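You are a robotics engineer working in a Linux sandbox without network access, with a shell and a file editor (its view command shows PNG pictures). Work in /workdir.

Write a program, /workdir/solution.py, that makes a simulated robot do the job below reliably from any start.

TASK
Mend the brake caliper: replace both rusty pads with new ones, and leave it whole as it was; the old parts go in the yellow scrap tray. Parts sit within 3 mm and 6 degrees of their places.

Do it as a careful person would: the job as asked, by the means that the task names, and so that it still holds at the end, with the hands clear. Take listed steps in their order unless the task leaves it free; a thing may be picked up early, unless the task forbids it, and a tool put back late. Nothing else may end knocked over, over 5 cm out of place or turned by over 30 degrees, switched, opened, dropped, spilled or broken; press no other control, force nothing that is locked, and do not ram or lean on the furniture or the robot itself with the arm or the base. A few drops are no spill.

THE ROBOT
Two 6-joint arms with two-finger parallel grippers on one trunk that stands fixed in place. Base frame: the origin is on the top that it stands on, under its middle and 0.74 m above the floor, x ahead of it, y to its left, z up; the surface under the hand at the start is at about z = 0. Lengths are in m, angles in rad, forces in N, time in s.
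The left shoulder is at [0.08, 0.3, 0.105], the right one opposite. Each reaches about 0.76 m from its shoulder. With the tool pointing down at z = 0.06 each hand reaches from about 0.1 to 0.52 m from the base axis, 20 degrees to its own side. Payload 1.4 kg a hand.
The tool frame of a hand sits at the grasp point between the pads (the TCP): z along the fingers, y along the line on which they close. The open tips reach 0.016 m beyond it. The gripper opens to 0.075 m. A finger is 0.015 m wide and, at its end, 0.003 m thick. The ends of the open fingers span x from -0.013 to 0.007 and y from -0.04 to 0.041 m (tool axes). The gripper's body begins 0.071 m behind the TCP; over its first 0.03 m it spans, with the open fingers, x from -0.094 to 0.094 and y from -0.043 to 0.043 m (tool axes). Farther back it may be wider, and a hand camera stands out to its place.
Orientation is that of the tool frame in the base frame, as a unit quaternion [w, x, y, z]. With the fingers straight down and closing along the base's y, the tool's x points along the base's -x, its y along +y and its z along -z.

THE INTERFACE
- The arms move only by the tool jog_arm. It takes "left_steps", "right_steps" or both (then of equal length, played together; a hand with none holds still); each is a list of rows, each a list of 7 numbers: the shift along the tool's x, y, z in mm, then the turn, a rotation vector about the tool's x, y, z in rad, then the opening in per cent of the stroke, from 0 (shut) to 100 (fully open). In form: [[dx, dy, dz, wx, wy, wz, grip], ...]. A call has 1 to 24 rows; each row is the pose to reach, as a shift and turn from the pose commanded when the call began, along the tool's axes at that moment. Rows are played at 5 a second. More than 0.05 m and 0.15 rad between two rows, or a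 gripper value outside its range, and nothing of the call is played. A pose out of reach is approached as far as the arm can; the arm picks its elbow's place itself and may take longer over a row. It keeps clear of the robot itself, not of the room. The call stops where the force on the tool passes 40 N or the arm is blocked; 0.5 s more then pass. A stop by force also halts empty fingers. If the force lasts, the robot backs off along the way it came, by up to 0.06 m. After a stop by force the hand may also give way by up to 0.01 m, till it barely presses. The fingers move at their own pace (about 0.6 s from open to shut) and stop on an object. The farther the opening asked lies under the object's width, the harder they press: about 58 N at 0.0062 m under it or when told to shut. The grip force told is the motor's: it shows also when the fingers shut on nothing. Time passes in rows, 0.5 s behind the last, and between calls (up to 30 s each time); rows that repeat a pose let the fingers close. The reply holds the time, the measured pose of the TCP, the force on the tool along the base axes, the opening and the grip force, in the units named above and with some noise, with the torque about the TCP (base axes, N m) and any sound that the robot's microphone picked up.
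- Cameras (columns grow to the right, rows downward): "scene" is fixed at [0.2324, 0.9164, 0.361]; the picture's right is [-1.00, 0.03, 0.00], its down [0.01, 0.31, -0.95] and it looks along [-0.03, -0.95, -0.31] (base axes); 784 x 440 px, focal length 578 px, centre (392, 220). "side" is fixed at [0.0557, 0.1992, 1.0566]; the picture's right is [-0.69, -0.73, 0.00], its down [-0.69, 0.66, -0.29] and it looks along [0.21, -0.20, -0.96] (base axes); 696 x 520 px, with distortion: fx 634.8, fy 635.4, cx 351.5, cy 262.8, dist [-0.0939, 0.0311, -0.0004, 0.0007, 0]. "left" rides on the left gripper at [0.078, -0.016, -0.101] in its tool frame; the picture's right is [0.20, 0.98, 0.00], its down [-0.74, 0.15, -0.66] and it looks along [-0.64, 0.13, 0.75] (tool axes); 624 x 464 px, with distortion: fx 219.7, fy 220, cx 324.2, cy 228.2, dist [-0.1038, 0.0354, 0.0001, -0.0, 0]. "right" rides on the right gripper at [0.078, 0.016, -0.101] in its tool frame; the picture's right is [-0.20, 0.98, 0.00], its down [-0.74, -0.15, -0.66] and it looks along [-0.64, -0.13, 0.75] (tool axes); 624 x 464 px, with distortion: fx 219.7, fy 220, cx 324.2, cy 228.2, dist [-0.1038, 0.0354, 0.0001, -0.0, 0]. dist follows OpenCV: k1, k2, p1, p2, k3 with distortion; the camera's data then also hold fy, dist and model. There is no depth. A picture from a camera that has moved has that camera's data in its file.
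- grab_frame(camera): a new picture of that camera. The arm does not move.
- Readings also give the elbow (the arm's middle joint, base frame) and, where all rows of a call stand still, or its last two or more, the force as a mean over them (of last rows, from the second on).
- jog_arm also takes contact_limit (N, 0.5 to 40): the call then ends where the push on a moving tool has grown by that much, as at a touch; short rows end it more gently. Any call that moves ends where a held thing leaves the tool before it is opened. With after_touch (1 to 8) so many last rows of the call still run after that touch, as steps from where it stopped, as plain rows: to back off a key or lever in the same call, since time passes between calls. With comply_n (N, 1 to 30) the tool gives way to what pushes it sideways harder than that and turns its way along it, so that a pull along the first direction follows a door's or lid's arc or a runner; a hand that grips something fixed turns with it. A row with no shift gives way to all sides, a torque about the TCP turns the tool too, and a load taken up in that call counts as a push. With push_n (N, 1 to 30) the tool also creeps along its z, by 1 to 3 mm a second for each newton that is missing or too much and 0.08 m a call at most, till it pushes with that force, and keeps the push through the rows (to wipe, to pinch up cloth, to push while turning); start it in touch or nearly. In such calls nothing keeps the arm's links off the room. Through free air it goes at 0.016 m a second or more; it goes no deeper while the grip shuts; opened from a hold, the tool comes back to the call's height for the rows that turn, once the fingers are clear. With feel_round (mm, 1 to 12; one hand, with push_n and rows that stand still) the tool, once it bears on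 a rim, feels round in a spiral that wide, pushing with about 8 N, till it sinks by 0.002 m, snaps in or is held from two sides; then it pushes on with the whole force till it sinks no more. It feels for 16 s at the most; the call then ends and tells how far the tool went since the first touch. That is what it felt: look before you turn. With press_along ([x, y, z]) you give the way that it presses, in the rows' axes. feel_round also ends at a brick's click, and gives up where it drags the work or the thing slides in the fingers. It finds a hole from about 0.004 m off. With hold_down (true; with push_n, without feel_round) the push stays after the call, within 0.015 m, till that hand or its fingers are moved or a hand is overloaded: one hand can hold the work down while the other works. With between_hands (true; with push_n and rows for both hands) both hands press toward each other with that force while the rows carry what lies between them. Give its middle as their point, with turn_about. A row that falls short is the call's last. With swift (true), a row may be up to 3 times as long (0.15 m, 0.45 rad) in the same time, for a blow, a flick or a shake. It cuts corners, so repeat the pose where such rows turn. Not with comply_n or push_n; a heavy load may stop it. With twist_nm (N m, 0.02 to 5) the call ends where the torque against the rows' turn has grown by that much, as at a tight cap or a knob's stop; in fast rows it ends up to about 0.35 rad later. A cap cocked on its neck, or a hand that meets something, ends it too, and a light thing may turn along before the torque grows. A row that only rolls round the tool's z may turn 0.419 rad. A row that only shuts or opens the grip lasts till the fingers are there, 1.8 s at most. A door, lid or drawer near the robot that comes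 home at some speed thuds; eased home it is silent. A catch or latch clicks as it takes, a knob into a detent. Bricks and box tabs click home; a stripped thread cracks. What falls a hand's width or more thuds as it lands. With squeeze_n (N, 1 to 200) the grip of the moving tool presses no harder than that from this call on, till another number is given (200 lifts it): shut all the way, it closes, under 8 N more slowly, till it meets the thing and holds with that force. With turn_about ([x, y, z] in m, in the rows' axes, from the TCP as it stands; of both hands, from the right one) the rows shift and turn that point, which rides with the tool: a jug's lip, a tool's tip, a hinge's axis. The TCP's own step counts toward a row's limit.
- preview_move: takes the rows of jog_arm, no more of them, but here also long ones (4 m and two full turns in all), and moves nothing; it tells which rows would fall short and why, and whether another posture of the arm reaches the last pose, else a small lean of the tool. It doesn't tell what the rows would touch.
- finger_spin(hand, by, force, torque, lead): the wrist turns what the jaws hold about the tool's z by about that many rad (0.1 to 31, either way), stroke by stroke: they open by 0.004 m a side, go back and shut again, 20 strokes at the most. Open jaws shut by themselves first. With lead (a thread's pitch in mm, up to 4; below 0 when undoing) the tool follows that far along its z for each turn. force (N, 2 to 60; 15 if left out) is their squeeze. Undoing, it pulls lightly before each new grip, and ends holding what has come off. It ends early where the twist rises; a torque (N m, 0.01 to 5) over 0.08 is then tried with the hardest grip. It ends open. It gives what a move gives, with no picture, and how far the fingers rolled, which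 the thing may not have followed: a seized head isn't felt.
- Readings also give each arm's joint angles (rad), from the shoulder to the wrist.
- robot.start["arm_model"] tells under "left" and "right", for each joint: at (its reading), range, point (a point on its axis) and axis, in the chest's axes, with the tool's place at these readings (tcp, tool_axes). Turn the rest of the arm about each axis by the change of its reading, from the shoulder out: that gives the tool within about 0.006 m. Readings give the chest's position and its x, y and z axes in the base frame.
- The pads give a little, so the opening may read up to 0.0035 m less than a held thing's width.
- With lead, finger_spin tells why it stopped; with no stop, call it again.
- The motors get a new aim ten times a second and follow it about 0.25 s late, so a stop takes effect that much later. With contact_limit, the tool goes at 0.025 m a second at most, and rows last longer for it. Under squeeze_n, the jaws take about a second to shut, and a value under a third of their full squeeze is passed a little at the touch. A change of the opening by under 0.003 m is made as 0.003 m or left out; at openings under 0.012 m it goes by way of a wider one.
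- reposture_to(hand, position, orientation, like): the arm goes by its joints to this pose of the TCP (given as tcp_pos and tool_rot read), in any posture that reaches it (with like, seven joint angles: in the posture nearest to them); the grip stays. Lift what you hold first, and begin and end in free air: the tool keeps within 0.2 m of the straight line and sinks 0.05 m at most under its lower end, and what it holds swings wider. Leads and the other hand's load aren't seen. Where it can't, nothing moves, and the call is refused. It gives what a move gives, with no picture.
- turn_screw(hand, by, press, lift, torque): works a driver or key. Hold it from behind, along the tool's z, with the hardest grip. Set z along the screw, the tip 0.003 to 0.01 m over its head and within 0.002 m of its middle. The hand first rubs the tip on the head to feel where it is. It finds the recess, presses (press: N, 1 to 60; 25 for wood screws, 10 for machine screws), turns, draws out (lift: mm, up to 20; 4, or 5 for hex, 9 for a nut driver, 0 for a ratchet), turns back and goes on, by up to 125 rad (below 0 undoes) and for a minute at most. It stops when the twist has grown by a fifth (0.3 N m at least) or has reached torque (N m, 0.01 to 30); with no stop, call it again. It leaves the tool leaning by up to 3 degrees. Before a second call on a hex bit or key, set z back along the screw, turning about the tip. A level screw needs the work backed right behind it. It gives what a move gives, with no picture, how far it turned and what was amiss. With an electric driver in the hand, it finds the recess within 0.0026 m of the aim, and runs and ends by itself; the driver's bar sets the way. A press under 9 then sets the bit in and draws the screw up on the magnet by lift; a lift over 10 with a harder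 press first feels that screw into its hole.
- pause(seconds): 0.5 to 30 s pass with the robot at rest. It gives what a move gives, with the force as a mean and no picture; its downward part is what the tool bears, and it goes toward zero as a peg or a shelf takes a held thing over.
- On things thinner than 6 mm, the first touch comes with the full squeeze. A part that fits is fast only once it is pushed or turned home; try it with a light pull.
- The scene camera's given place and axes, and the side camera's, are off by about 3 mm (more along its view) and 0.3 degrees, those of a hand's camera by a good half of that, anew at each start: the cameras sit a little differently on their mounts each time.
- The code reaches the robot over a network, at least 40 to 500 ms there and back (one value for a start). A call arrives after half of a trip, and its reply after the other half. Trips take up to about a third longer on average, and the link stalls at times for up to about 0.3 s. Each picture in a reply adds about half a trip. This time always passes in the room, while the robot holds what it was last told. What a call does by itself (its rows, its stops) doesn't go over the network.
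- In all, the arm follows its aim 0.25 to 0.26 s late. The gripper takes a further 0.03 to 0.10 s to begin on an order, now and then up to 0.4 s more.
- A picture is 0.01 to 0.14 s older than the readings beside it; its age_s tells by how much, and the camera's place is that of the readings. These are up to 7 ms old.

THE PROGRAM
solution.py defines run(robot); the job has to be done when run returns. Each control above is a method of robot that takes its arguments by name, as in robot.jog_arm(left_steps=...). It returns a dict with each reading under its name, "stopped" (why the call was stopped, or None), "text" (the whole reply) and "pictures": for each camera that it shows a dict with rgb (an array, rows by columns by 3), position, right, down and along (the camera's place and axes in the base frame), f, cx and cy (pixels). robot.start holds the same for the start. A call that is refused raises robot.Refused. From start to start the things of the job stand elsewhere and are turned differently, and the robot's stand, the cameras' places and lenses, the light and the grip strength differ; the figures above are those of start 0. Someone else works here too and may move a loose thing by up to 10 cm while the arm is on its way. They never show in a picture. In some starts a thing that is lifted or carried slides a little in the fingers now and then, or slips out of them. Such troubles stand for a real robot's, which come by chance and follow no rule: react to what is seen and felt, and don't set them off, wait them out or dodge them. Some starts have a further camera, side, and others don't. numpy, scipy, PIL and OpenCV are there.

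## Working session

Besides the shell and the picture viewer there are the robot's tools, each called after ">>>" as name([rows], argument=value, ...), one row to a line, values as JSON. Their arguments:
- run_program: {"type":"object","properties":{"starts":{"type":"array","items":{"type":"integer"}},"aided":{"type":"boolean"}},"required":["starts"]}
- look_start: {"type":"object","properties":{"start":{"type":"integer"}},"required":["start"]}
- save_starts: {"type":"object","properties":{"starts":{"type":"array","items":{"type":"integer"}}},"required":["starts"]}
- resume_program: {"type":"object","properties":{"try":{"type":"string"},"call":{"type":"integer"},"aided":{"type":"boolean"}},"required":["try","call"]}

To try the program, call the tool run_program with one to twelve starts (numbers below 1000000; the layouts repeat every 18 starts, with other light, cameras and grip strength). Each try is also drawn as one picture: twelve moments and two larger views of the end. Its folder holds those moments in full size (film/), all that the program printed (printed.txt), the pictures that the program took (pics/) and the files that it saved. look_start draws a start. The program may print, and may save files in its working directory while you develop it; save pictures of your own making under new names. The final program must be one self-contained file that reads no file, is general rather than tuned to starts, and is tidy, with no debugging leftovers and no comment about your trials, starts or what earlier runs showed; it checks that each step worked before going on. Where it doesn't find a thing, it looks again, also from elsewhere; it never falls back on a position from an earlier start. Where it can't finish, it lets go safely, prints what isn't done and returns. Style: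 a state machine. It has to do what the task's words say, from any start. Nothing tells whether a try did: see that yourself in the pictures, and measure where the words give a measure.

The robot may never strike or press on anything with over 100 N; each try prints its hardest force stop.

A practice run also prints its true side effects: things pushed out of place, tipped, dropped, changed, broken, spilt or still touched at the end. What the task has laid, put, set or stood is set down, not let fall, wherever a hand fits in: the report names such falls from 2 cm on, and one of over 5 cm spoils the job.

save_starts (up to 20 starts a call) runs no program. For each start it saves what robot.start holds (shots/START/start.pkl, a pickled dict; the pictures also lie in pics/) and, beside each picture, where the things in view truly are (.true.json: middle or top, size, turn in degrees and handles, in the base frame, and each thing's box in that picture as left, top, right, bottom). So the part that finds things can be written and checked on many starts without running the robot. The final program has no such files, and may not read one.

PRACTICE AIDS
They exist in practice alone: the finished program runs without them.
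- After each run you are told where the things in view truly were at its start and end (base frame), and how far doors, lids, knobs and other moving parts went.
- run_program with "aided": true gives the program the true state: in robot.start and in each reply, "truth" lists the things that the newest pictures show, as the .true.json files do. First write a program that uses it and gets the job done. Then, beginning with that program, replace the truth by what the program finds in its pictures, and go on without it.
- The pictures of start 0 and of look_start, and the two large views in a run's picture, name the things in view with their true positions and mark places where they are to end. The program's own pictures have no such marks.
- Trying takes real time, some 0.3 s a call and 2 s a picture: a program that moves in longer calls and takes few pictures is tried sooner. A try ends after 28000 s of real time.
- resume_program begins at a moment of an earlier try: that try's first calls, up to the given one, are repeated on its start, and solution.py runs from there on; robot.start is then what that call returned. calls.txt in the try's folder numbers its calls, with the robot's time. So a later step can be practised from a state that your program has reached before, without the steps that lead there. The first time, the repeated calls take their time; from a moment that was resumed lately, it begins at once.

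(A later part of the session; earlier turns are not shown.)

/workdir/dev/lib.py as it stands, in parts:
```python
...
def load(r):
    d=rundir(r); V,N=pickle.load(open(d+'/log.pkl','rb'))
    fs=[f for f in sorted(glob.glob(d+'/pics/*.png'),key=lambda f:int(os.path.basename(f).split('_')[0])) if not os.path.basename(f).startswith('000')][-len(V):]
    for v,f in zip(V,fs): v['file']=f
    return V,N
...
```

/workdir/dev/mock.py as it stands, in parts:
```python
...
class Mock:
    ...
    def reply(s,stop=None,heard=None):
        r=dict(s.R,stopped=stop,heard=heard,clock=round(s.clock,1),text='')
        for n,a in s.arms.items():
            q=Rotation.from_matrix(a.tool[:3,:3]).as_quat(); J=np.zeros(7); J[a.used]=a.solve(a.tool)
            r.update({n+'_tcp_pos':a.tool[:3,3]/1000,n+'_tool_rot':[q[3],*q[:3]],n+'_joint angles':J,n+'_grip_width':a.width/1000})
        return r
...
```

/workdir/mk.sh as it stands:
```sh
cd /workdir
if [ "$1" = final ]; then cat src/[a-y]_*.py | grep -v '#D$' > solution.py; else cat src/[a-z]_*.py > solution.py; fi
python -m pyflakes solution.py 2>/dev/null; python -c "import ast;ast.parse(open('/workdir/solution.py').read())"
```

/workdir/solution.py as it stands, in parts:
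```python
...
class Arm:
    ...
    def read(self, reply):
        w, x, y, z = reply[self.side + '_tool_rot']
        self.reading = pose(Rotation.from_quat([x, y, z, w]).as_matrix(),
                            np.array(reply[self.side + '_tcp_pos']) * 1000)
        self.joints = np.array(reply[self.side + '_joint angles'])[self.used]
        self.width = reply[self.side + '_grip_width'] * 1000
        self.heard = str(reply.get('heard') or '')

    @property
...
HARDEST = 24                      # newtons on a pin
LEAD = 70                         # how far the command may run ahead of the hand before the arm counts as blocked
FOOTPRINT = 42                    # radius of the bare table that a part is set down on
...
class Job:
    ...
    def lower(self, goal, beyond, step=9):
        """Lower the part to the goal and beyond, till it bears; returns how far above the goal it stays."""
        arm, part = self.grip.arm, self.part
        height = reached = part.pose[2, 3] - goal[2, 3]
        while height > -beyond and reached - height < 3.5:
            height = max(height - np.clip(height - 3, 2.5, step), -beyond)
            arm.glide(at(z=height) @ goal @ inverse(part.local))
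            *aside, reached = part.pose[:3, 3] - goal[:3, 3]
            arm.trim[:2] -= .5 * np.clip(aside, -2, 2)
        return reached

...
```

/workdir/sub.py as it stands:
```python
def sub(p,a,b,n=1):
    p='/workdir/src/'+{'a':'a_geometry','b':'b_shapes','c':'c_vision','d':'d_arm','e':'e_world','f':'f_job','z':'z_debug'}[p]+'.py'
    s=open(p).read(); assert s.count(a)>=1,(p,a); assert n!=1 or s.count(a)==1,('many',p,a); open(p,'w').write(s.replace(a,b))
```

View /workdir/runs/045_start411/film.png

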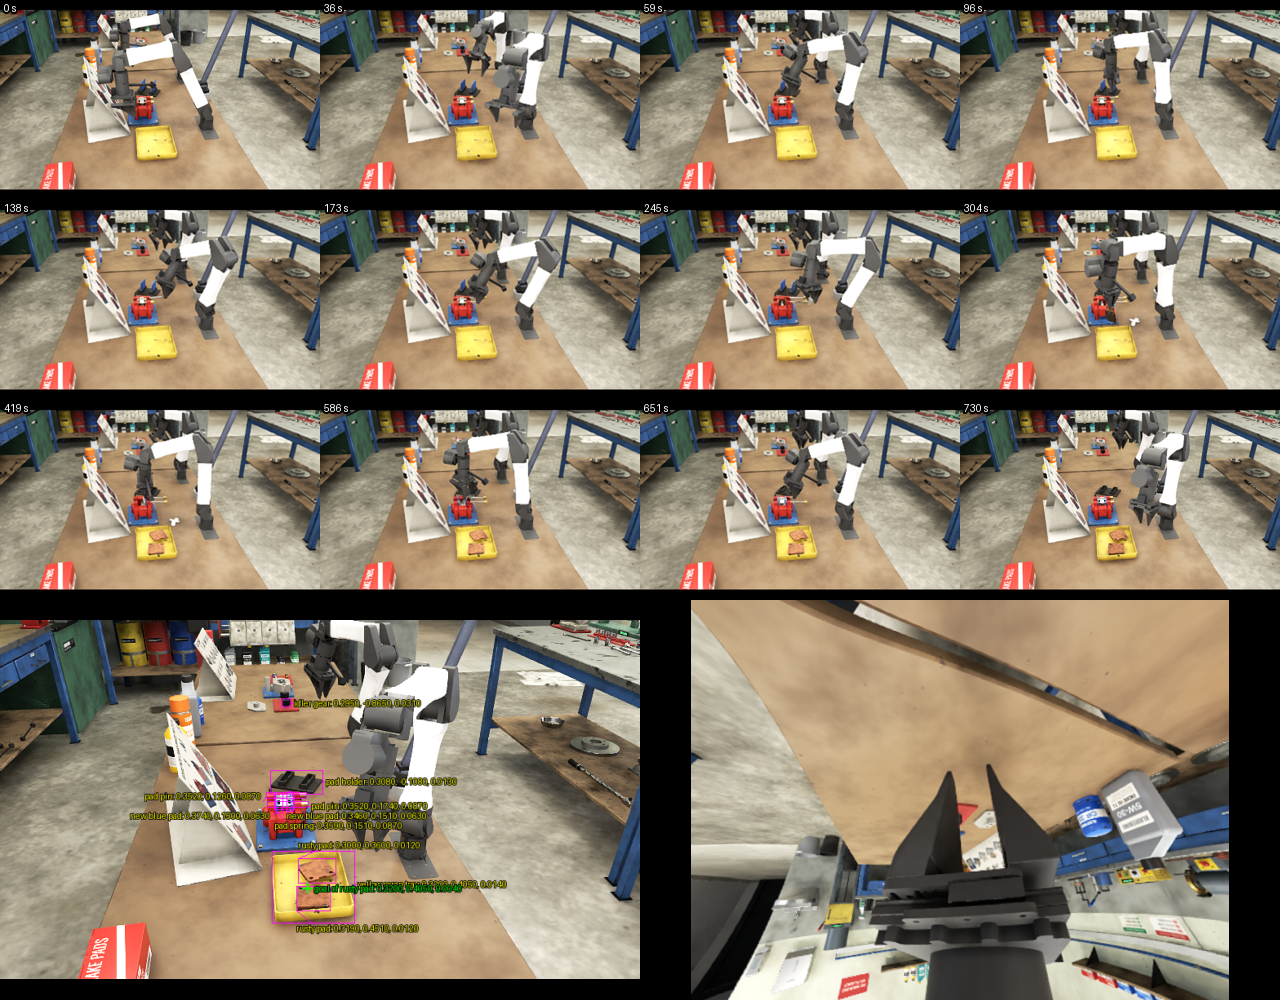

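```bash
cd /workdir; ls runs/045_start411 ; head -c 600 runs/045_start411/calls.txt; echo; grep -n -i -B6 -A4 "stop" runs/045_start411/calls.txt | cut -c1-260 | head -40; grep -n -i "stop\|left the tool" runs/045_start410/calls.txt | cut -c1-260
```

```text
calls.txt
film
film.png
pics
printed.txt
solution.py
1 2.5 s jog_arm
2 2.9 s grab_frame
3 5.9 s jog_arm
4 6.2 s grab_frame
5 9.8 s jog_arm
6 10.2 s preview_move
7 13.0 s jog_arm
8 13.3 s grab_frame
9 15.9 s preview_move
10 17.8 s jog_arm
11 18.1 s grab_frame
12 19.2 s preview_move
13 21.4 s jog_arm
14 21.8 s grab_frame
15 24.6 s preview_move
16 26.8 s jog_arm
17 27.1 s grab_frame
18 30.3 s jog_arm
19 30.7 s preview_move
20 36.0 s jog_arm
21 36.4 s grab_frame
22 38.5 s preview_move
23 41.8 s jog_arm
24 42.1 s grab_frame
25 46.6 s preview_move
26 48.7 s jog_arm
27 49.0 s grab_frame
28 54.1 s jog_arm
29 54.5 s preview_move
30 59.2 s jog_arm
31 59.6
```

```bash
cd /workdir; cat > /tmp/cams.py <<'EOF'
import sys,glob,json,os,numpy as np
d=sys.argv[1]
calls=[l.split() for l in open(d+'/calls.txt')]
grabs=[(int(c[0]),float(c[1])) for c in calls if c[3]=='grab_frame']
fs=[f for f in sorted(glob.glob(d+'/pics/*.json'),key=lambda f:int(os.path.basename(f).split('_')[0])) if not os.path.basename(f).startswith('000')]
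prev=0
for k,(f,(n,t)) in enumerate(zip(fs,grabs)):
    j=json.load(open(f)); seq=''.join(c[3][0] for c in calls[prev:n-1]); prev=n
    print(k,os.path.basename(f)[:-5],n,t,(np.array(j['position'])*1000).round().astype(int).tolist(),seq)
EOF
python /tmp/cams.py runs/045_start411
```

```text
0 002_left 2 2.9 [189, 285, 243] j
1 005_right 4 6.2 [189, -285, 238] j
2 010_left 8 13.3 [136, 211, 259] jpj
3 013_left 11 18.1 [180, 219, 260] pj
4 017_left 14 21.8 [130, 276, 228] pj
5 021_left 17 27.1 [158, 314, 258] pj
6 027_right 21 36.4 [202, -50, 230] jpj
7 031_right 24 42.1 [88, -254, 259] pj
8 035_right 27 49.0 [161, -202, 256] pj
9 041_left 31 59.6 [184, 101, 173] jpj
10 044_left 34 63.3 [184, 98, 146] jj
11 071_left 56 89.9 [156, 97, 180] jjjjjjjjjjjjjjjjjjjjj
12 076_left 60 97.2 [277, 209, 216] pjj
13 078_left 62 99.7 [278, 209, 187] j
14 094_left 75 117.8 [262, 208, 218] jjjjjjjjjjjj
15 098_left 78 124.2 [121, 100, 168] pj
16 100_left 80 126.8 [122, 98, 139] j
17 114_left 92 141.1 [111, 99, 182] jjjjjjjjjjj
18 117_left 95 144.6 [180, 148, 178] pj
19 120_left 97 147.0 [182, 148, 148] j
20 149_left 123 177.5 [156, 146, 176] jjjjjjjjjjjjjjjjjjjjjjjjj
21 154_left 127 184.6 [278, 258, 217] pjj
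22 156_left 129 187.1 [278, 259, 186] j
23 169_left 141 203.0 [264, 260, 220] jjjjjjjjjjj
24 173_left 144 209.2 [123, 151, 166] pj
25 175_left 146 211.6 [122, 151, 136] j
26 186_left 156 223.8 [115, 146, 182] jjjjjjjjj
27 189_left 159 230.5 [334, 252, 212] pj
28 192_left 161 232.9 [335, 251, 181] j
29 196_left 165 238.9 [333, 253, 207] jjj
30 201_left 169 247.3 [145, 154, 145] pjj
31 215_left 182 262.6 [170, 144, 141] jjjjjjjjjjpj
32 229_left 195 277.8 [178, 142, 132] jjjjjjjjjjjj
33 232_left 198 287.2 [315, 272, 176] jj
34 236_left 201 290.5 [316, 274, 147] jj
35 241_left 206 299.1 [314, 274, 220] jjjj
36 243_left 208 302.8 [260, 461, 261] j
37 247_left 211 309.6 [159, 394, 129] pj
38 261_left 224 325.1 [138, 409, 145] jjjjjjjjjjjj
39 264_left 227 332.8 [352, 272, 173] jj
40 267_left 230 336.4 [354, 272, 147] jj
41 272_left 234 343.5 [355, 272, 222] jjj
42 274_left 236 347.7 [256, 463, 261] j
43 277_left 239 353.1 [192, 372, 97] pj
44 289_left 250 366.8 [178, 343, 114] jjjjjjjjjj
45 292_left 253 372.8 [309, 28, 208] pj
46 296_left 256 377.1 [302, 24, 157] jj
47 299_left 259 380.4 [302, 25, 131] jj
48 305_left 265 387.4 [302, 29, 159] jjjjj
49 308_left 268 392.6 [316, 273, 222] jj
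50 314_left 273 398.0 [320, 273, 207] jjjj
51 319_left 278 403.3 [320, 274, 202] jjjj
52 344_left 302 429.6 [319, 273, 183] jjjjjjjjjjjjjjjjjjjjjjj
53 351_right 308 446.8 [257, -234, 184] jjpjj
54 354_right 311 452.1 [261, -233, 132] jj
55 357_right 314 457.1 [265, -232, 103] jj
56 363_right 320 465.7 [261, -237, 127] jjjjj
57 367_right 323 471.7 [262, -7, 138] pj
58 379_right 335 485.7 [270, -7, 123] jjjjjjjjjjj
59 384_left 339 497.8 [267, -49, 198] jpj
60 387_left 342 501.8 [265, -50, 148] jj
61 391_left 346 506.9 [264, -50, 123] jjj
62 397_left 352 514.7 [263, -47, 141] jjjjj
63 401_left 356 523.1 [348, 273, 220] jjj
64 407_left 361 528.5 [350, 275, 204] jjjj
65 411_left 365 532.7 [351, 273, 200] jjj
66 434_left 387 556.7 [361, 272, 180] jjjjjjjjjjjjjjjjjjjjj
67 439_left 392 566.0 [170, 143, 181] ppjj
68 441_left 394 568.8 [170, 144, 127] j
69 444_left 397 572.4 [169, 146, 98] jj
70 450_left 403 580.7 [176, 147, 128] jjjjj
71 455_left 407 590.1 [331, 251, 206] jjj
72 460_left 412 595.7 [334, 250, 192] jjjj
73 470_left 422 607.2 [336, 251, 213] jjjjjjjjj
74 472_left 424 612.6 [238, 126, 215] j
75 475_left 427 616.6 [106, 101, 164] pj
76 479_left 430 620.2 [106, 99, 139] jj
77 518_left 468 665.6 [290, 212, 218] jjjjjjjjjjjjjjjjjjjjjjjjjjjjjjjjjjjpj
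78 521_left 471 672.9 [111, 148, 165] pj
79 524_left 474 676.5 [108, 147, 138] jj
80 562_left 511 720.4 [291, 260, 218] jjjjjjjjjjjjjjjjjjjjjjjjjjjjjjjjjjpj
```

```bash
cd /workdir; sh mk.sh
```

```text
(no output)
```

>>> run_program(starts=[411,410,400], aided=true)

```text
start 411: the program ran to its end; ended at 712 s after 493 calls; force stops 0; side effects: none; picture: runs/046_start411/film.png
truly, at the start (base frame, m): new blue pad middle [0.28, -0.091, 0.043], turned -115.0 degrees; new blue pad middle [0.344, -0.121, 0.043], turned -115.0 degrees; pad spring middle [0.36, 0.15, 0.087], turned -90.0 degrees; pad pin middle [0.352, 0.174, 0.087], turned -90.0 degrees; pad pin middle [0.352, 0.126, 0.087], turned -90.0 degrees; rusty pad middle [0.346, 0.15, 0.063], turned -90.0 degrees; rusty pad middle [0.374, 0.15, 0.063], turned 90.0 degrees; scrap top [0.32, 0.405, 0.004], turned -90.0 degrees; yellow scrap tray middle [0.32, 0.405, 0.014], turned -90.0 degrees; leaflet middle [0.559, 0.136, 0.133], turned -78.0 degrees; pad holder middle [0.312, -0.106, 0.013], turned -115.0 degrees; copper grease can middle [0.67, -0.37, 0.108], turned -105.0 degrees; brake fluid bottle middle [0.68, -0.27, 0.088], turned -90.0 degrees; engine oil bottle middle [0.67, -0.6, 0.112], turned -82.0 degrees; brake pad box middle [0.67, 0.64, 0.038], turned -86.0 degrees
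truly, at the end (base frame, m): new blue pad middle [0.346, 0.15, 0.063], turned -90.0 degrees; new blue pad middle [0.374, 0.151, 0.063], turned 90.0 degrees; pad spring middle [0.36, 0.151, 0.087], turned -89.0 degrees; pad pin middle [0.352, 0.174, 0.087], turned -90.0 degrees; pad pin middle [0.352, 0.126, 0.087], turned -90.0 degrees; rusty pad middle [0.319, 0.363, 0.012], turned 19.0 degrees; rusty pad middle [0.32, 0.45, 0.012], turned 174.0 degrees; scrap top [0.32, 0.405, 0.004], turned -90.0 degrees; yellow scrap tray middle [0.32, 0.405, 0.014], turned -90.0 degrees; idler gear middle [0.295, -0.865, 0.031], turned -86.0 degrees; pad holder middle [0.309, -0.107, 0.013], turned -116.0 degrees
Both pads are replaced, and the caliper is whole again.

start 410: the program ran to its end; ended at 588 s after 482 calls; force stops 0; side effects: none; picture: runs/046_start410/film.png
truly, at the start (base frame, m): new blue pad middle [0.313, -0.182, 0.043], turned -80.0 degrees; new blue pad middle [0.382, -0.169, 0.043], turned -80.0 degrees; pad spring middle [0.36, 0.05, 0.087], turned -90.0 degrees; pad pin middle [0.352, 0.074, 0.087], turned -90.0 degrees; pad pin middle [0.352, 0.026, 0.087], turned -90.0 degrees; rusty pad middle [0.346, 0.05, 0.063], turned -90.0 degrees; rusty pad middle [0.374, 0.05, 0.063], turned 90.0 degrees; scrap top [0.32, 0.305, 0.004], turned -90.0 degrees; yellow scrap tray middle [0.32, 0.305, 0.014], turned -90.0 degrees; pad holder middle [0.348, -0.175, 0.013], turned -80.0 degrees; leaflet middle [0.579, 0.148, 0.133], turned -89.0 degrees; brake fluid bottle middle [0.68, -0.37, 0.088], turned -90.0 degrees; copper grease can middle [0.67, -0.47, 0.108], turned -105.0 degrees; brake pad box middle [0.67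, 0.54, 0.038], turned -86.0 degrees
truly, at the end (base frame, m): new blue pad middle [0.346, 0.051, 0.063], turned -90.0 degrees; new blue pad middle [0.374, 0.05, 0.063], turned 90.0 degrees; pad spring middle [0.361, 0.05, 0.087], turned -90.0 degrees; pad pin middle [0.352, 0.074, 0.087], turned -90.0 degrees; pad pin middle [0.352, 0.026, 0.087], turned -90.0 degrees; rusty pad middle [0.32, 0.259, 0.012], turned 3.0 degrees; rusty pad middle [0.338, 0.349, 0.012], turned 162.0 degrees; scrap top [0.32, 0.305, 0.004], turned -90.0 degrees; yellow scrap tray middle [0.32, 0.305, 0.014], turned -90.0 degrees; pad holder middle [0.348, -0.175, 0.013], turned -80.0 degrees
Both pads are replaced, and the caliper is whole again.

start 400: the program ran to its end; ended at 653 s after 461 calls; force stops 0; side effects: none; picture: runs/046_start400/film.png
truly, at the start (base frame, m): new blue pad middle [0.301, -0.082, 0.043], turned -88.0 degrees; new blue pad middle [0.371, -0.08, 0.043], turned -88.0 degrees; pad spring middle [0.26, 0.1, 0.087], turned -90.0 degrees; pad pin middle [0.252, 0.124, 0.087], turned -90.0 degrees; pad pin middle [0.252, 0.076, 0.087], turned -90.0 degrees; rusty pad middle [0.246, 0.1, 0.063], turned -90.0 degrees; rusty pad middle [0.274, 0.1, 0.063], turned 90.0 degrees; scrap top [0.22, 0.355, 0.004], turned -90.0 degrees; yellow scrap tray middle [0.22, 0.355, 0.014], turned -90.0 degrees; leaflet middle [0.464, 0.237, 0.133], turned -83.0 degrees; brake fluid bottle middle [0.58, -0.32, 0.088], turned -90.0 degrees; copper grease can middle [0.57, -0.42, 0.108], turned -105.0 degrees; pad holder middle [0.336, -0.081, 0.013], turned -88.0 degrees; engine oil bottle middle [0.57, -0.65, 0.112], turned -82.0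 degrees; brake pad box middle [0.57, 0.59, 0.038], turned -86.0 degrees
truly, at the end (base frame, m): new blue pad middle [0.246, 0.101, 0.063], turned -90.0 degrees; new blue pad middle [0.274, 0.101, 0.063], turned 90.0 degrees; pad spring middle [0.26, 0.1, 0.087], turned -90.0 degrees; pad pin middle [0.252, 0.124, 0.087], turned -90.0 degrees; pad pin middle [0.252, 0.076, 0.087], turned -90.0 degrees; rusty pad middle [0.228, 0.332, 0.012], turned -2.0 degrees; rusty pad middle [0.238, 0.403, 0.014], turned -141.0 degrees; scrap top [0.22, 0.355, 0.004], turned -90.0 degrees; yellow scrap tray middle [0.22, 0.355, 0.014], turned -90.0 degrees; leaflet middle [0.464, 0.237, 0.133], turned -83.0 degrees; copper grease can middle [0.57, -0.42, 0.108], turned -105.0 degrees; brake pad box middle [0.57, 0.59, 0.038], turned -86.0 degrees; engine oil bottle middle [0.57, -0.65, 0.112], turned -82.0 degrees; brake fluid bottle middle [0.58, -0.32, 0.088], turned -90.0 degrees; idler gear middle [0.195, -0.915, 0.031], turned -86.0 degrees
Both pads are replaced, and the caliper is whole again.
```

```bash
cd /workdir; sh mk.sh final; cmp solution.py final_v11.py && cmp solution.py runs/045_start411/solution.py && echo same-as-run-045; python /tmp/cams.py runs/046_start411 > /tmp/b.txt; python /tmp/cams.py runs/045_start411 > /tmp/a.txt; paste <(cut -d' ' -f1,5- /tmp/a.txt | awk '{printf "%s %s%s%s n=%d\n",$1,$2,$3,$4,length($5)}') <(cut -d' ' -f1,5- /tmp/b.txt | awk '{printf "%s %s%s%s n=%d\n",$1,$2,$3,$4,length($5)}') | column -t
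```

```text
same-as-run-045
bash: column: command not found
```

```bash
cd /workdir; for r in 411 410 400; do echo $r; grep -E "^  slide|^  pry|^  lower" runs/046_start$r/out.txt | python -c "
import sys,re,numpy as np
best={}
for l in sys.stdin:
    m=re.findall(r'\[([^\]]*,[^\]]*)\]',l)
    f=np.linalg.norm([float(x) for x in m[0].split(',')]); k=l.split()[0]
    if f>best.get(k,(0,))[0]: best[k]=(round(f,1),l.strip()[:130])
for k in best: print(' ',best[k])
"; done; grep -E "^==|^  slide" runs/046_start411/out.txt | tail -75 | cut -c1-130
```

```text
411
  (np.float64(19.4), 'slide -8 F13.9 [-4.5 1.1 2.9 -0.6 1.5 0.5] [-19.1, 0.0, -3.2]  [(0, 0, 87, 0.0, -1)]')
  (np.float64(5.4), 'pry 56 w47.0 [-1.7 -1.7 0.3 -1.0 0.5 -0.2] [1.2, -1.2, 5.1] 0.1  [(56, 0, 85, 0.0, 3)]')
  (np.float64(16.2), 'lower -5 [-0.3 -0.5 -1.0 0.4 0.3 -0.3] [-1.4, 1.4, 16.1]')
410
  (np.float64(15.9), 'slide -6 F8.9 [-4.4 3.6 0.7 0.0 1.6 0.4] [-15.4, 3.0, 2.8]  [(0, 0, 87, 0.0, 0)]')
  (np.float64(6.7), 'pry 46 w38.4 [-1.4 -1.2 -0.1 -0.8 0.7 -0.5] [0.3, -2.4, 6.2] 0.0  [(48, 0, 87, 0.0, 1)]')
  (np.float64(18.7), 'lower -6 [-0.2 -0.5 -2.2 -0.2 0.0 0.1] [-2.1, 3.0, 18.3]')
400
  (np.float64(19.3), 'slide -8 F13.1 [-4.1 2.9 0.7 0.2 2.1 0.4] [-19.0, 2.0, 2.7]  [(0, 0, 87, 0.0, 0)]')
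  (np.float64(7.6), 'pry 47 w37.9 [-0.8 -1.5 -0.1 -0.4 0.6 -0.3] [-0.2, -1.7, 7.4] 0.0  [(47, 0, 87, 0.0, 0)]')
  (np.float64(13.0), 'lower -6 [-0.8 -0.3 -2.0 -0.2 -0.4 -0.1] [0.3, 0.4, 13.0]')
  slide 69 F0.7 [1.5 -1.1 -0.4 -0.1 0.1 -0.3] [1.8, 0.3, 0.3]  [(66, 0, 87, 0.0, 0)]
  slide 70 F1.1 [0.5 -0.8 -0.3 -0.1 0.4 -0.2] [-0.2, 1.0, -0.8]  [(69, 0, 87, 0.0, 0)]
== check_parked pin 1 224.3
== take spring 0 224.3
== set_down spring 0 240.0
== take old pad -1 261.5
== lay_in_tray old pad -1 279.4
== take old pad 1 306.0
== lay_in_tray old pad 1 326.2
== take new pad -1 350.0
== seat_pad new pad -1 371.3
== take new pad 1 412.0
== set_down new pad 1 449.4
== take new pad 1 467.7
== seat_pad new pad 1 493.7
== take spring 0 539.7
== seat_spring spring 0 564.3
== take pin -1 594.4
== press_pin pin -1 605.6
  slide 68 F0.0 [-0.6 1.0 -0.4 0.0 0.2 0.0] [-0.3, 1.8, -1.5]  [(66, 1, 86, 0.0, 1)]
  slide 63 F0.2 [-0.4 0.4 -0.5 0.0 0.1 -0.1] [0.9, -2.2, 0.7]  [(61, 0, 86, 0.0, 1)]
  slide 59 F0.3 [-0.3 1.0 -0.8 -0.1 0.0 0.0] [-0.8, -0.8, 0.0]  [(57, 1, 86, 0.0, 1)]
  slide 54 F0.4 [0.3 1.3 -0.4 -0.2 0.2 -0.1] [-1.5, 0.2, -1.1]  [(52, 1, 87, 0.0, 1)]
  slide 49 F0.3 [-3.2 1.0 -0.9 -0.2 0.8 -0.2] [-5.1, 2.3, 0.4]  [(50, 0, 86, 0.0, 1)]
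  slide 47 F1.3 [-4.2 1.4 -1.4 -0.2 1.1 -0.1] [-5.0, 0.9, 0.6]  [(50, 0, 86, 0.0, 2)]
  slide 46 F2.5 [-4.3 1.1 -1.1 -0.1 1.3 0.1] [-5.0, -0.9, 4.9]  [(49, 0, 86, 0.0, 2)]
  slide 46 F3.9 [-4.2 1.3 -0.7 -0.5 1.5 0.1] [-5.7, -3.0, 4.0]  [(49, 0, 86, 0.0, 1)]
  slide 45 F5.1 [-4.3 1.3 -0.6 -0.6 1.6 0.2] [-10.7, -1.7, 4.7]  [(49, 0, 86, 0.0, 1)]
  slide 44 F6.4 [0.7 0.3 1.0 -0.3 0.4 0.8] [-5.2, -1.7, 0.6]  [(43, 0, 87, 0.0, 0)]
  slide 39 F6.2 [-2.9 1.5 1.1 -0.1 1.1 0.2] [-11.7, 0.7, 1.7]  [(42, 0, 87, 0.0, 0)]
  slide 37 F7.1 [-4.2 1.5 0.9 0.4 1.7 -0.0] [-9.7, 0.0, 1.5]  [(42, 0, 87, 0.0, 0)]
  slide 36 F8.3 [-4.5 1.6 0.8 0.2 1.7 0.0] [-13.5, 0.3, 0.1]  [(41, 0, 87, 0.0, 0)]
  slide 36 F9.7 [-4.7 1.5 0.6 0.2 1.3 0.0] [-10.8, 0.1, 4.7]  [(41, 0, 87, 0.0, 1)]
  slide 36 F11.1 [-3.9 1.5 1.1 0.1 1.5 0.4] [-13.9, -0.1, -0.6]  [(41, 0, 87, 0.0, 1)]
  slide 35 F12.2 [-0.6 1.5 1.1 -0.1 0.7 0.3] [-10.6, -1.0, -2.7]  [(36, 0, 87, 0.0, 1)]
  slide 30 F12.4 [1.0 0.6 1.0 -0.2 0.4 0.9] [-12.6, 1.8, -3.1]  [(31, 0, 87, 0.0, 1)]
  slide 24 F12.1 [0.8 0.4 0.8 -0.1 0.6 0.9] [-12.4, 2.4, -3.2]  [(25, 0, 87, 0.0, 1)]
  slide 19 F11.9 [0.1 0.8 1.1 -0.4 0.6 0.7] [-12.8, 1.5, -2.5]  [(19, 0, 87, 0.0, 1)]
  slide 14 F11.9 [0.9 0.9 0.9 -0.2 0.5 0.6] [-12.2, 1.8, -2.5]  [(14, 0, 87, 0.0, 1)]
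  slide 8 F11.7 [0.3 1.4 0.9 -0.4 0.5 0.5] [-12.9, 2.1, -3.0]  [(9, 0, 87, 0.0, 1)]
  slide 2 F11.6 [0.3 1.6 1.2 -0.4 0.5 0.5] [-12.0, -1.5, -0.5]  [(3, 0, 87, 0.0, 0)]
  slide -3 F11.6 [-1.5 1.6 1.1 -0.4 0.9 0.5] [-16.2, 1.4, 0.3] snap [(0, 0, 87, 0.0, 0)]
  slide -6 F12.0 [-4.6 1.9 1.4 -0.5 1.4 0.5] [-18.2, -0.1, 0.9]  [(0, 0, 87, 0.0, 0)]
== check_home pin -1 640.6
== take pin 1 645.4
== press_pin pin 1 659.3
  slide 67 F0.0 [-2.1 -0.0 0.6 0.2 0.2 -0.1] [-1.1, 0.3, -1.0]  [(68, 0, 87, 0.0, 1)]
  slide 64 F0.6 [-2.2 -0.3 0.9 0.3 0.1 -0.1] [0.0, 0.6, -0.2]  [(65, 0, 87, 0.0, 0)]
  slide 61 F1.3 [-0.6 -0.4 1.3 0.1 -0.1 0.2] [-1.3, -0.4, -1.5]  [(60, 0, 87, 0.0, 0)]
  slide 57 F1.4 [1.6 -0.4 0.8 -0.1 -0.5 0.3] [-1.2, 0.1, -1.2]  [(54, 0, 87, 0.0, 0)]
  slide 50 F1.0 [-1.9 -0.2 0.1 0.0 -0.3 0.3] [-2.9, -0.5, 1.7]  [(51, 0, 87, 0.0, 0)]
  slide 47 F1.5 [-3.6 -0.0 0.0 0.3 0.2 0.1] [-2.0, 0.6, 2.4]  [(49, 0, 86, 0.0, 0)]
  slide 45 F2.5 [-3.0 0.6 0.2 0.3 0.2 -0.0] [-3.3, -0.5, 1.0]  [(48, 0, 87, 0.0, 0)]
  slide 43 F3.4 [-2.2 0.3 0.7 0.2 0.3 0.1] [-3.7, 2.4, -2.6]  [(45, 0, 87, 0.0, 0)]
  slide 41 F4.0 [-3.0 0.7 0.6 0.2 0.3 0.2] [-6.1, 0.8, 0.2]  [(43, 0, 87, 0.0, 0)]
  slide 39 F4.8 [-3.8 1.0 1.7 0.1 0.7 0.0] [-6.6, -0.4, 1.4]  [(43, 0, 87, 0.0, 0)]
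  slide 38 F5.9 [-4.0 0.8 2.1 0.2 1.0 0.1] [-9.3, 1.0, -2.0]  [(42, 0, 87, -1.0, 0)]
  slide 37 F7.0 [-4.4 1.3 1.7 0.2 0.8 -0.2] [-8.1, -1.8, 1.8]  [(42, 1, 87, -1.0, 0)]
  slide 36 F8.2 [-4.6 1.5 1.8 0.2 0.7 -0.3] [-11.4, -1.1, 0.2]  [(42, 1, 87, -1.0, 0)]
  slide 36 F9.5 [-4.2 1.6 1.6 0.2 0.9 -0.2] [-13.1, 0.5, -0.1]  [(41, 1, 87, -1.0, 0)]
  slide 35 F10.6 [-3.8 1.2 1.9 0.1 0.7 0.1] [-12.0, 1.8, -1.5]  [(40, 0, 87, -1.0, 0)]
  slide 34 F11.7 [-2.8 0.9 3.1 -0.0 0.7 0.3] [-12.7, -1.7, 0.6]  [(39, 0, 88, 0.0, -1)]
  slide 32 F12.4 [-2.2 0.7 3.1 -0.3 0.6 0.4] [-14.6, 0.8, -3.3]  [(36, 0, 88, 0.0, -1)]
  slide 29 F13.0 [-0.8 0.6 3.3 0.0 0.4 0.4] [-14.9, 0.3, -5.6]  [(32, 0, 88, 0.0, -1)]
  slide 25 F13.3 [-1.1 0.4 3.3 -0.1 0.5 0.4] [-15.0, 1.1, -6.1]  [(28, 0, 88, 0.0, -1)]
  slide 21 F13.6 [-1.2 0.4 3.5 -0.3 0.5 0.5] [-10.8, -1.1, -2.4]  [(25, 0, 87, 0.0, -1)]
  slide 17 F13.9 [1.3 0.6 2.9 -0.3 -0.1 0.6] [-13.9, 1.7, -4.2]  [(18, 0, 87, 0.0, -1)]
  slide 11 F13.6 [-0.2 0.5 2.8 -0.4 -0.2 0.6] [-14.7, 1.0, -4.4]  [(14, 0, 87, 0.0, -1)]
  slide 6 F13.6 [0.4 1.0 2.9 -0.7 -0.2 0.6] [-14.1, 0.5, -4.2]  [(8, 0, 87, 0.0, -1)]
  slide 1 F13.5 [-0.1 0.9 2.9 -0.7 0.0 0.8] [-15.4, 0.5, -5.9]  [(3, 0, 87, 0.0, -1)]
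  slide -4 F13.5 [-1.4 1.0 2.7 -0.4 0.7 0.7] [-17.5, 2.5, -1.2] snap [(0, 0, 87, 0.0, -1)]
  slide -8 F13.9 [-4.5 1.1 2.9 -0.6 1.5 0.5] [-19.1, 0.0, -3.2]  [(0, 0, 87, 0.0, -1)]
== check_home pin 1 696.5
== withdraw pin 1 701.4
== report pin 1 712.0
```

```bash
cd /workdir; f(){ cut -d' ' -f1,5- $1 | awk '{printf "%s %s%s%s n=%d\n",$1,$2,$3,$4,length($5)}'; }; paste <(f /tmp/a.txt) <(f /tmp/b.txt) | awk '{printf "%3s %-16s %-6s | %3s %-16s %s\n",$1,$2,$3,$4,$5,$6}'
```

```text
  0 [189,285,243]    n=1    |   0 [188,285,243]    n=1
  1 [189,-285,238]   n=1    |   1 [190,-285,239]   n=1
  2 [136,211,259]    n=3    |   2 [136,211,259]    n=3
  3 [180,219,260]    n=2    |   3 [179,219,260]    n=2
  4 [130,276,228]    n=2    |   4 [130,277,229]    n=2
  5 [158,314,258]    n=2    |   5 [158,315,257]    n=2
  6 [202,-50,230]    n=3    |   6 [202,-50,228]    n=3
  7 [88,-254,259]    n=2    |   7 [88,-254,259]    n=2
  8 [161,-202,256]   n=2    |   8 [161,-203,257]   n=2
  9 [184,101,173]    n=3    |   9 [184,102,173]    n=3
 10 [184,98,146]     n=2    |  10 [182,98,148]     n=3
 11 [156,97,180]     n=21   |  11 [156,94,176]     n=21
 12 [277,209,216]    n=3    |  12 [277,208,216]    n=3
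 13 [278,209,187]    n=1    |  13 [277,209,188]    n=1
 14 [262,208,218]    n=12   |  14 [261,208,217]    n=13
 15 [121,100,168]    n=2    |  15 [120,100,167]    n=2
 16 [122,98,139]     n=1    |  16 [120,100,137]    n=1
 17 [111,99,182]     n=11   |  17 [109,98,180]     n=8
 18 [180,148,178]    n=2    |  18 [182,149,177]    n=2
 19 [182,148,148]    n=1    |  19 [181,149,147]    n=1
 20 [156,146,176]    n=25   |  20 [155,142,178]    n=25
 21 [278,258,217]    n=3    |  21 [277,257,216]    n=3
 22 [278,259,186]    n=1    |  22 [277,258,187]    n=1
 23 [264,260,220]    n=11   |  23 [262,258,221]    n=11
 24 [123,151,166]    n=2    |  24 [120,150,166]    n=2
 25 [122,151,136]    n=1    |  25 [121,151,137]    n=1
 26 [115,146,182]    n=9    |  26 [114,145,181]    n=12
 27 [334,252,212]    n=2    |  27 [333,252,213]    n=2
 28 [335,251,181]    n=1    |  28 [333,253,179]    n=1
 29 [333,253,207]    n=3    |  29 [334,252,210]    n=3
 30 [145,154,145]    n=3    |  30 [124,173,141]    n=3
 31 [170,144,141]    n=12   |  31 [125,171,133]    n=11
 32 [178,142,132]    n=12   |  32 [316,271,180]    n=2
 33 [315,272,176]    n=2    |  33 [315,272,150]    n=1
 34 [316,274,147]    n=2    |  34 [316,276,221]    n=3
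 35 [314,274,220]    n=4    |  35 [260,464,266]    n=1
 36 [260,461,261]    n=1    |  36 [180,392,133]    n=3
 37 [159,394,129]    n=2    |  37 [159,409,147]    n=11
 38 [138,409,145]    n=12   |  38 [355,272,178]    n=2
 39 [352,272,173]    n=2    |  39 [355,272,148]    n=1
 40 [354,272,147]    n=2    |  40 [352,273,220]    n=5
 41 [355,272,222]    n=3    |  41 [257,462,263]    n=1
 42 [256,463,261]    n=1    |  42 [192,374,98]     n=2
 43 [192,372,97]     n=2    |  43 [177,348,113]    n=10
 44 [178,343,114]    n=10   |  44 [309,27,212]     n=2
 45 [309,28,208]     n=2    |  45 [307,26,159]     n=2
 46 [302,24,157]     n=2    |  46 [304,26,131]     n=2
 47 [302,25,131]     n=2    |  47 [300,31,157]     n=5
 48 [302,29,159]     n=5    |  48 [319,275,226]    n=2
 49 [316,273,222]    n=2    |  49 [320,272,206]    n=4
 50 [320,273,207]    n=4    |  50 [320,271,201]    n=1
 51 [320,274,202]    n=4    |  51 [318,270,182]    n=24
 52 [319,273,183]    n=23   |  52 [258,-235,186]   n=5
 53 [257,-234,184]   n=5    |  53 [262,-234,132]   n=2
 54 [261,-233,132]   n=2    |  54 [264,-233,103]   n=2
 55 [265,-232,103]   n=2    |  55 [263,-235,130]   n=5
 56 [261,-237,127]   n=5    |  56 [266,-8,138]     n=2
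 57 [262,-7,138]     n=2    |  57 [274,-3,128]     n=10
 58 [270,-7,123]     n=11   |  58 [267,-49,202]    n=3
 59 [267,-49,198]    n=3    |  59 [266,-50,151]    n=1
 60 [265,-50,148]    n=2    |  60 [266,-48,121]    n=1
 61 [264,-50,123]    n=3    |  61 [267,-50,146]    n=5
 62 [263,-47,141]    n=5    |  62 [348,273,225]    n=2
 63 [348,273,220]    n=3    |  63 [349,273,207]    n=2
 64 [350,275,204]    n=4    |  64 [349,272,201]    n=4
 65 [351,273,200]    n=3    |  65 [360,281,181]    n=26
 66 [361,272,180]    n=21   |  66 [126,175,185]    n=4
 67 [170,143,181]    n=4    |  67 [129,177,129]    n=1
 68 [170,144,127]    n=1    |  68 [126,176,98]     n=1
 69 [169,146,98]     n=2    |  69 [129,174,127]    n=5
 70 [176,147,128]    n=5    |  70 [334,251,210]    n=2
 71 [331,251,206]    n=3    |  71 [332,252,192]    n=4
 72 [334,250,192]    n=4    |  72 [333,251,216]    n=9
 73 [336,251,213]    n=9    |  73 [238,126,220]    n=1
 74 [238,126,215]    n=1    |  74 [105,99,163]     n=2
 75 [106,101,164]    n=2    |  75 [106,98,138]     n=2
 76 [106,99,139]     n=2    |  76 [291,213,222]    n=35
 77 [290,212,218]    n=37   |  77 [110,147,166]    n=2
 78 [111,148,165]    n=2    |  78 [110,148,136]    n=1
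 79 [108,147,138]    n=2    |  79 [291,262,222]    n=37
 80 [291,260,218]    n=36   |                      
```

```bash
cd /workdir; python - <<'EOF'
import cv2,numpy as np
d='runs/045_start411/pics/'
cv2.imwrite('v/c.png',np.hstack([cv2.imread(d+f+'_left.png') for f in ('201','215','229')]))
EOF
sed -n 165,197p runs/045_start411/calls.txt | tr '\n' ';'; echo; sed -n '/== set_down spring/,/== take old/p' runs/046_start411/out.txt | cut -c1-140
```

```text
165 238.9 s grab_frame;166 239.8 s preview_move;167 245.2 s jog_arm;168 246.9 s jog_arm;169 247.3 s grab_frame;170 248.8 s jog_arm;171 249.8 s jog_arm;172 251.0 s jog_arm;173 252.3 s jog_arm;174 253.5 s jog_arm;175 254.5 s jog_arm;176 255.6 s jog_arm;177 256.7 s jog_arm;178 257.7 s jog_arm;179 259.0 s jog_arm;180 259.3 s preview_move;181 262.2 s jog_arm;182 262.6 s grab_frame;183 264.2 s jog_arm;184 265.2 s jog_arm;185 266.4 s jog_arm;186 267.6 s jog_arm;187 269.0 s jog_arm;188 270.0 s jog_arm;189 271.1 s jog_arm;190 272.1 s jog_arm;191 273.1 s jog_arm;192 274.2 s jog_arm;193 275.9 s jog_arm;194 277.5 s jog_arm;195 277.8 s grab_frame;196 284.3 s jog_arm;197 286.9 s jog_arm;
== set_down spring 0 240.0
spot [200. 250.] 120.0 1.0
  #30 n54 spring q0.80 n165 l0.82 [-0.0 0.0 0.0 -0.1 0.2 -0.1] 
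bare 0.79 1.0
  lower 29 [-0.5 1.2 30.1 0.2 0.4 0.0] [0.4, -0.1, 1.1]
  lower 17 [-0.9 1.2 18.3 0.1 0.3 -0.1] [-0.6, 0.5, -0.2]
  lower 5 [0.2 1.4 6.4 0.2 0.3 0.0] [-0.7, 0.0, 0.6]
  lower 2 [-0.0 -0.3 4.5 0.1 0.3 -0.1] [0.1, 0.6, 0.4]
  lower 0 [0.4 -0.4 1.7 0.2 0.2 -0.1] [-0.6, 0.6, 1.2]
  lower -3 [0.3 -0.6 0.8 0.2 0.2 -0.1] [-0.5, -0.2, 11.6]
  lower -5 [-0.3 -0.5 -1.0 0.4 0.3 -0.3] [-1.4, 1.4, 16.1]
  #31 n55 caliper q0.72 n278 l0.87 [-1.2 -0.8 -1.2 0.2 0.1 -0.4] BAD
  #31 n56 caliper q0.71 n277 l0.87 [-1.3 -0.7 -1.1 0.2 0.1 -0.4] 
  #31 n57 spring q0.85 n209 l0.89 [3.2 0.0 0.1 0.0 0.0 0.1] 
== take old pad -1 261.5
```

View /workdir/v/c.png

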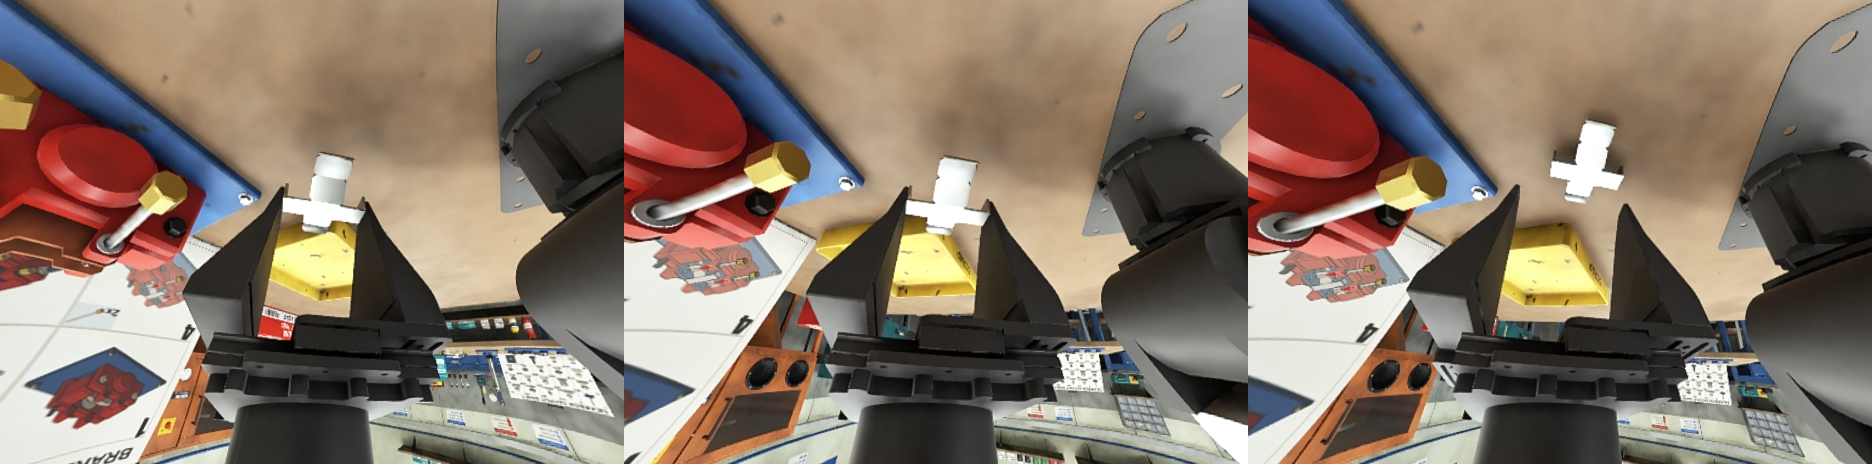

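```bash
cd /workdir; python - <<'EOF'
import glob,re,numpy as np
ends={};free=[]
for f in sorted(glob.glob('runs/04[1246]_*/out.txt')):
    st=None;last=None
    for l in open(f):
        if l.startswith('=='): st=' '.join(l.split()[1:3])
        if l.startswith('  lower'):
            h=int(l.split()[1]); a,b=re.findall(r'\[([^\]]*)\]',l); r=float(a.split()[2]); fz=float(b.split(',')[2])
            last=(fz,h,r,f[5:17])
            if h>10: free.append(fz)
        elif last: ends.setdefault(st,[]).append(last); last=None
print('free air fz',np.percentile(free,[0,1,50,99,100]),len(free))
for k,v in ends.items():
    a=np.array([x[0] for x in v]); print(k,len(v),np.percentile(a,[0,50,90,100]).round(1),sorted(v)[-3:])
EOF
python /tmp/cams.py runs/045_start410 | sed -n '27,95p' | cut -c1-70
```

```text
free air fz [-3.1   -2.524 -0.8    1.5    1.5  ] 189
set_down spring 35 [ 1.7 12.8 24.6 29.4] [(26.4, -8, -3.9, '041_start204'), (29.1, -9, -4.8, '042_start307'), (29.4, -9, -5.0, '042_start311')]
seat_spring spring 21 [ 2.9  9.  12.3 13.2] [(12.3, -6, -2.2, '042_start304'), (13.0, -6, -2.0, '046_start400'), (13.2, -6, -2.2, '042_start310')]
lay_in_tray old 30 [-2.9  0.6  1.6  2.9] [(1.7, -4, 1.0, '042_start307'), (2.0, -4, 1.3, '042_start303'), (2.9, -2, 2.6, '042_start310')]
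seat_pad new 30 [ 1.6  8.6 11.2 14.2] [(12.2, -6, -1.7, '046_start400'), (13.7, -6, -1.5, '042_start300'), (14.2, -6, -1.6, '042_start310')]
set_down new 23 [ 0.3  9.9 16.1 19.4] [(16.4, -3, 0.4, '042_start309'), (16.9, -5, -1.6, '042_start309'), (19.4, -5, -1.0, '042_start310')]
look_for spring 1 [20.7 20.7 20.7 20.7] [(20.7, -12, -7.0, '044_start200')]
withdraw spring 1 [11.3 11.3 11.3 11.3] [(11.3, -1, 5.6, '044_start209')]
26 170_left 143 178.9 [338, 151, 209] pj
27 172_left 145 180.8 [339, 152, 177] j
28 177_left 150 186.6 [341, 151, 205] jjjj
29 181_left 153 190.9 [103, 187, 143] pj
30 194_left 165 201.9 [106, 184, 133] jjjjjjjjjjj
31 196_left 167 206.4 [321, 171, 176] j
32 198_left 169 208.2 [322, 172, 146] j
33 203_left 173 213.5 [322, 172, 220] jjj
34 205_left 175 216.8 [266, 366, 261] j
35 208_left 178 222.6 [192, 330, 125] pj
36 221_left 190 234.8 [176, 354, 141] jjjjjjjjjjj
37 225_left 193 241.1 [359, 171, 174] jj
38 227_left 195 243.0 [360, 171, 145] j
39 231_left 199 248.5 [361, 172, 219] jjj
40 233_left 201 251.8 [263, 367, 260] j
41 237_left 204 256.6 [194, 299, 104] pj
42 249_left 216 268.9 [172, 279, 119] jjjjjjjjjjj
43 253_left 219 274.6 [261, -62, 190] pj
44 255_left 221 276.8 [263, -63, 136] j
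45 258_left 224 279.4 [265, -63, 109] jj
46 264_left 230 285.1 [262, -60, 133] jjjjj
47 267_left 233 288.6 [130, -66, 142] pj
48 280_left 245 299.8 [135, -77, 141] jjjjjjjjjjj
49 283_left 248 302.6 [136, -77, 203] pj
50 285_left 250 304.6 [137, -78, 149] j
51 288_left 252 306.2 [136, -78, 119] j
52 294_left 258 311.8 [136, -78, 145] jjjjj
53 301_right 264 325.8 [105, -232, 257] jjjpj
54 304_right 267 338.9 [263, -248, 169] pj
55 306_right 269 342.3 [262, -247, 117] j
56 309_right 271 345.3 [261, -247, 88] j
57 314_right 276 351.3 [261, -247, 115] jjjj
58 320_right 282 358.2 [86, -130, 208] pppjj
59 327_right 288 366.5 [54, -267, 256] jjpjj
60 334_left 294 389.6 [53, -6, 202] jjpjj
61 336_left 296 391.7 [52, -9, 149] j
62 339_left 299 394.1 [55, -11, 120] jj
63 345_left 305 399.6 [54, -8, 145] jjjjj
64 348_left 308 404.5 [322, 172, 221] jj
65 354_left 313 408.8 [326, 170, 202] jjjj
66 358_left 317 412.9 [326, 170, 198] jjj
67 380_left 338 431.5 [328, 168, 180] jjjjjjjjjjjjjjjjjjjj
68 386_right 344 449.3 [386, -292, 211] jjpjj
69 388_right 346 451.9 [384, -292, 157] j
70 390_right 348 454.0 [383, -292, 126] j
71 398_right 355 464.5 [216, -220, 257] jjjjpj
72 401_right 358 478.6 [382, -293, 212] pj
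73 404_right 360 481.1 [383, -293, 157] j
74 406_right 362 484.2 [383, -293, 125] j
75 409_right 365 488.8 [382, -293, 152] jj
76 413_right 369 498.0 [83, -38, 165] pjj
77 426_right 381 509.0 [87, -36, 154] jjjjjjjjjjj
78 432_left 387 523.6 [75, -81, 206] jjpjj
79 434_left 389 525.9 [72, -81, 151] j
80 437_left 392 529.9 [77, -82, 121] jj
81 443_left 397 536.0 [80, -80, 147] jjjj
82 447_left 401 543.4 [351, 169, 222] jjj
83 452_left 406 547.7 [356, 169, 203] jjjj
84 457_left 411 551.7 [356, 170, 199] jjjj
85 480_left 433 571.2 [366, 170, 182] jjjjjjjjjjjjjjjjjjjjj
86 484_left 437 575.7 [101, 188, 183] ppj
87 486_left 439 578.0 [101, 187, 128] j
88 489_left 442 580.8 [104, 186, 97] jj
89 493_left 446 586.2 [105, 187, 124] jjj
90 496_left 449 591.2 [335, 150, 203] jj
91 502_left 454 596.5 [342, 153, 183] jjjj
92 511_left 463 605.2 [340, 153, 206] jjjjjjjj
93 513_left 465 610.2 [230, 30, 222] j
94 516_left 468 613.1 [97, 7, 168] pj
```

```bash
cd /workdir; python - <<'EOF'
exec(open('/workdir/sub.py').read())
sub('d','''        self.heard = str(reply.get('heard') or '')
''','''        self.support = reply[self.side + '_force'][2]
        self.heard = str(reply.get('heard') or '')
''')
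sub('f','''        while height > -beyond and reached - height < 3.5:
''','''        while height > -beyond and reached - height < 3.5 and (height > 0 or arm.support < BEARING):
''')
sub('f','''LEAD = 70 ''','''BEARING = 15                      # newtons from below that show that a lowered part stands
LEAD = 70 ''')
EOF
sh mk.sh final; diff final_v11.py solution.py; awk 'length>120' solution.py; grep -nE "#D|truth|open\(|pickle|LAST|[^.]log\(" solution.py; python -B -c "import solution; print('imports')"; cp solution.py final_v12.py
```

```text
642a643
>         self.support = reply[self.side + '_force'][2]
1168a1170
> BEARING = 15                      # newtons from below that show that a lowered part stands
1444c1446
<         while height > -beyond and reached - height < 3.5:
---
>         while height > -beyond and reached - height < 3.5 and (height > 0 or arm.support < BEARING):
imports
```

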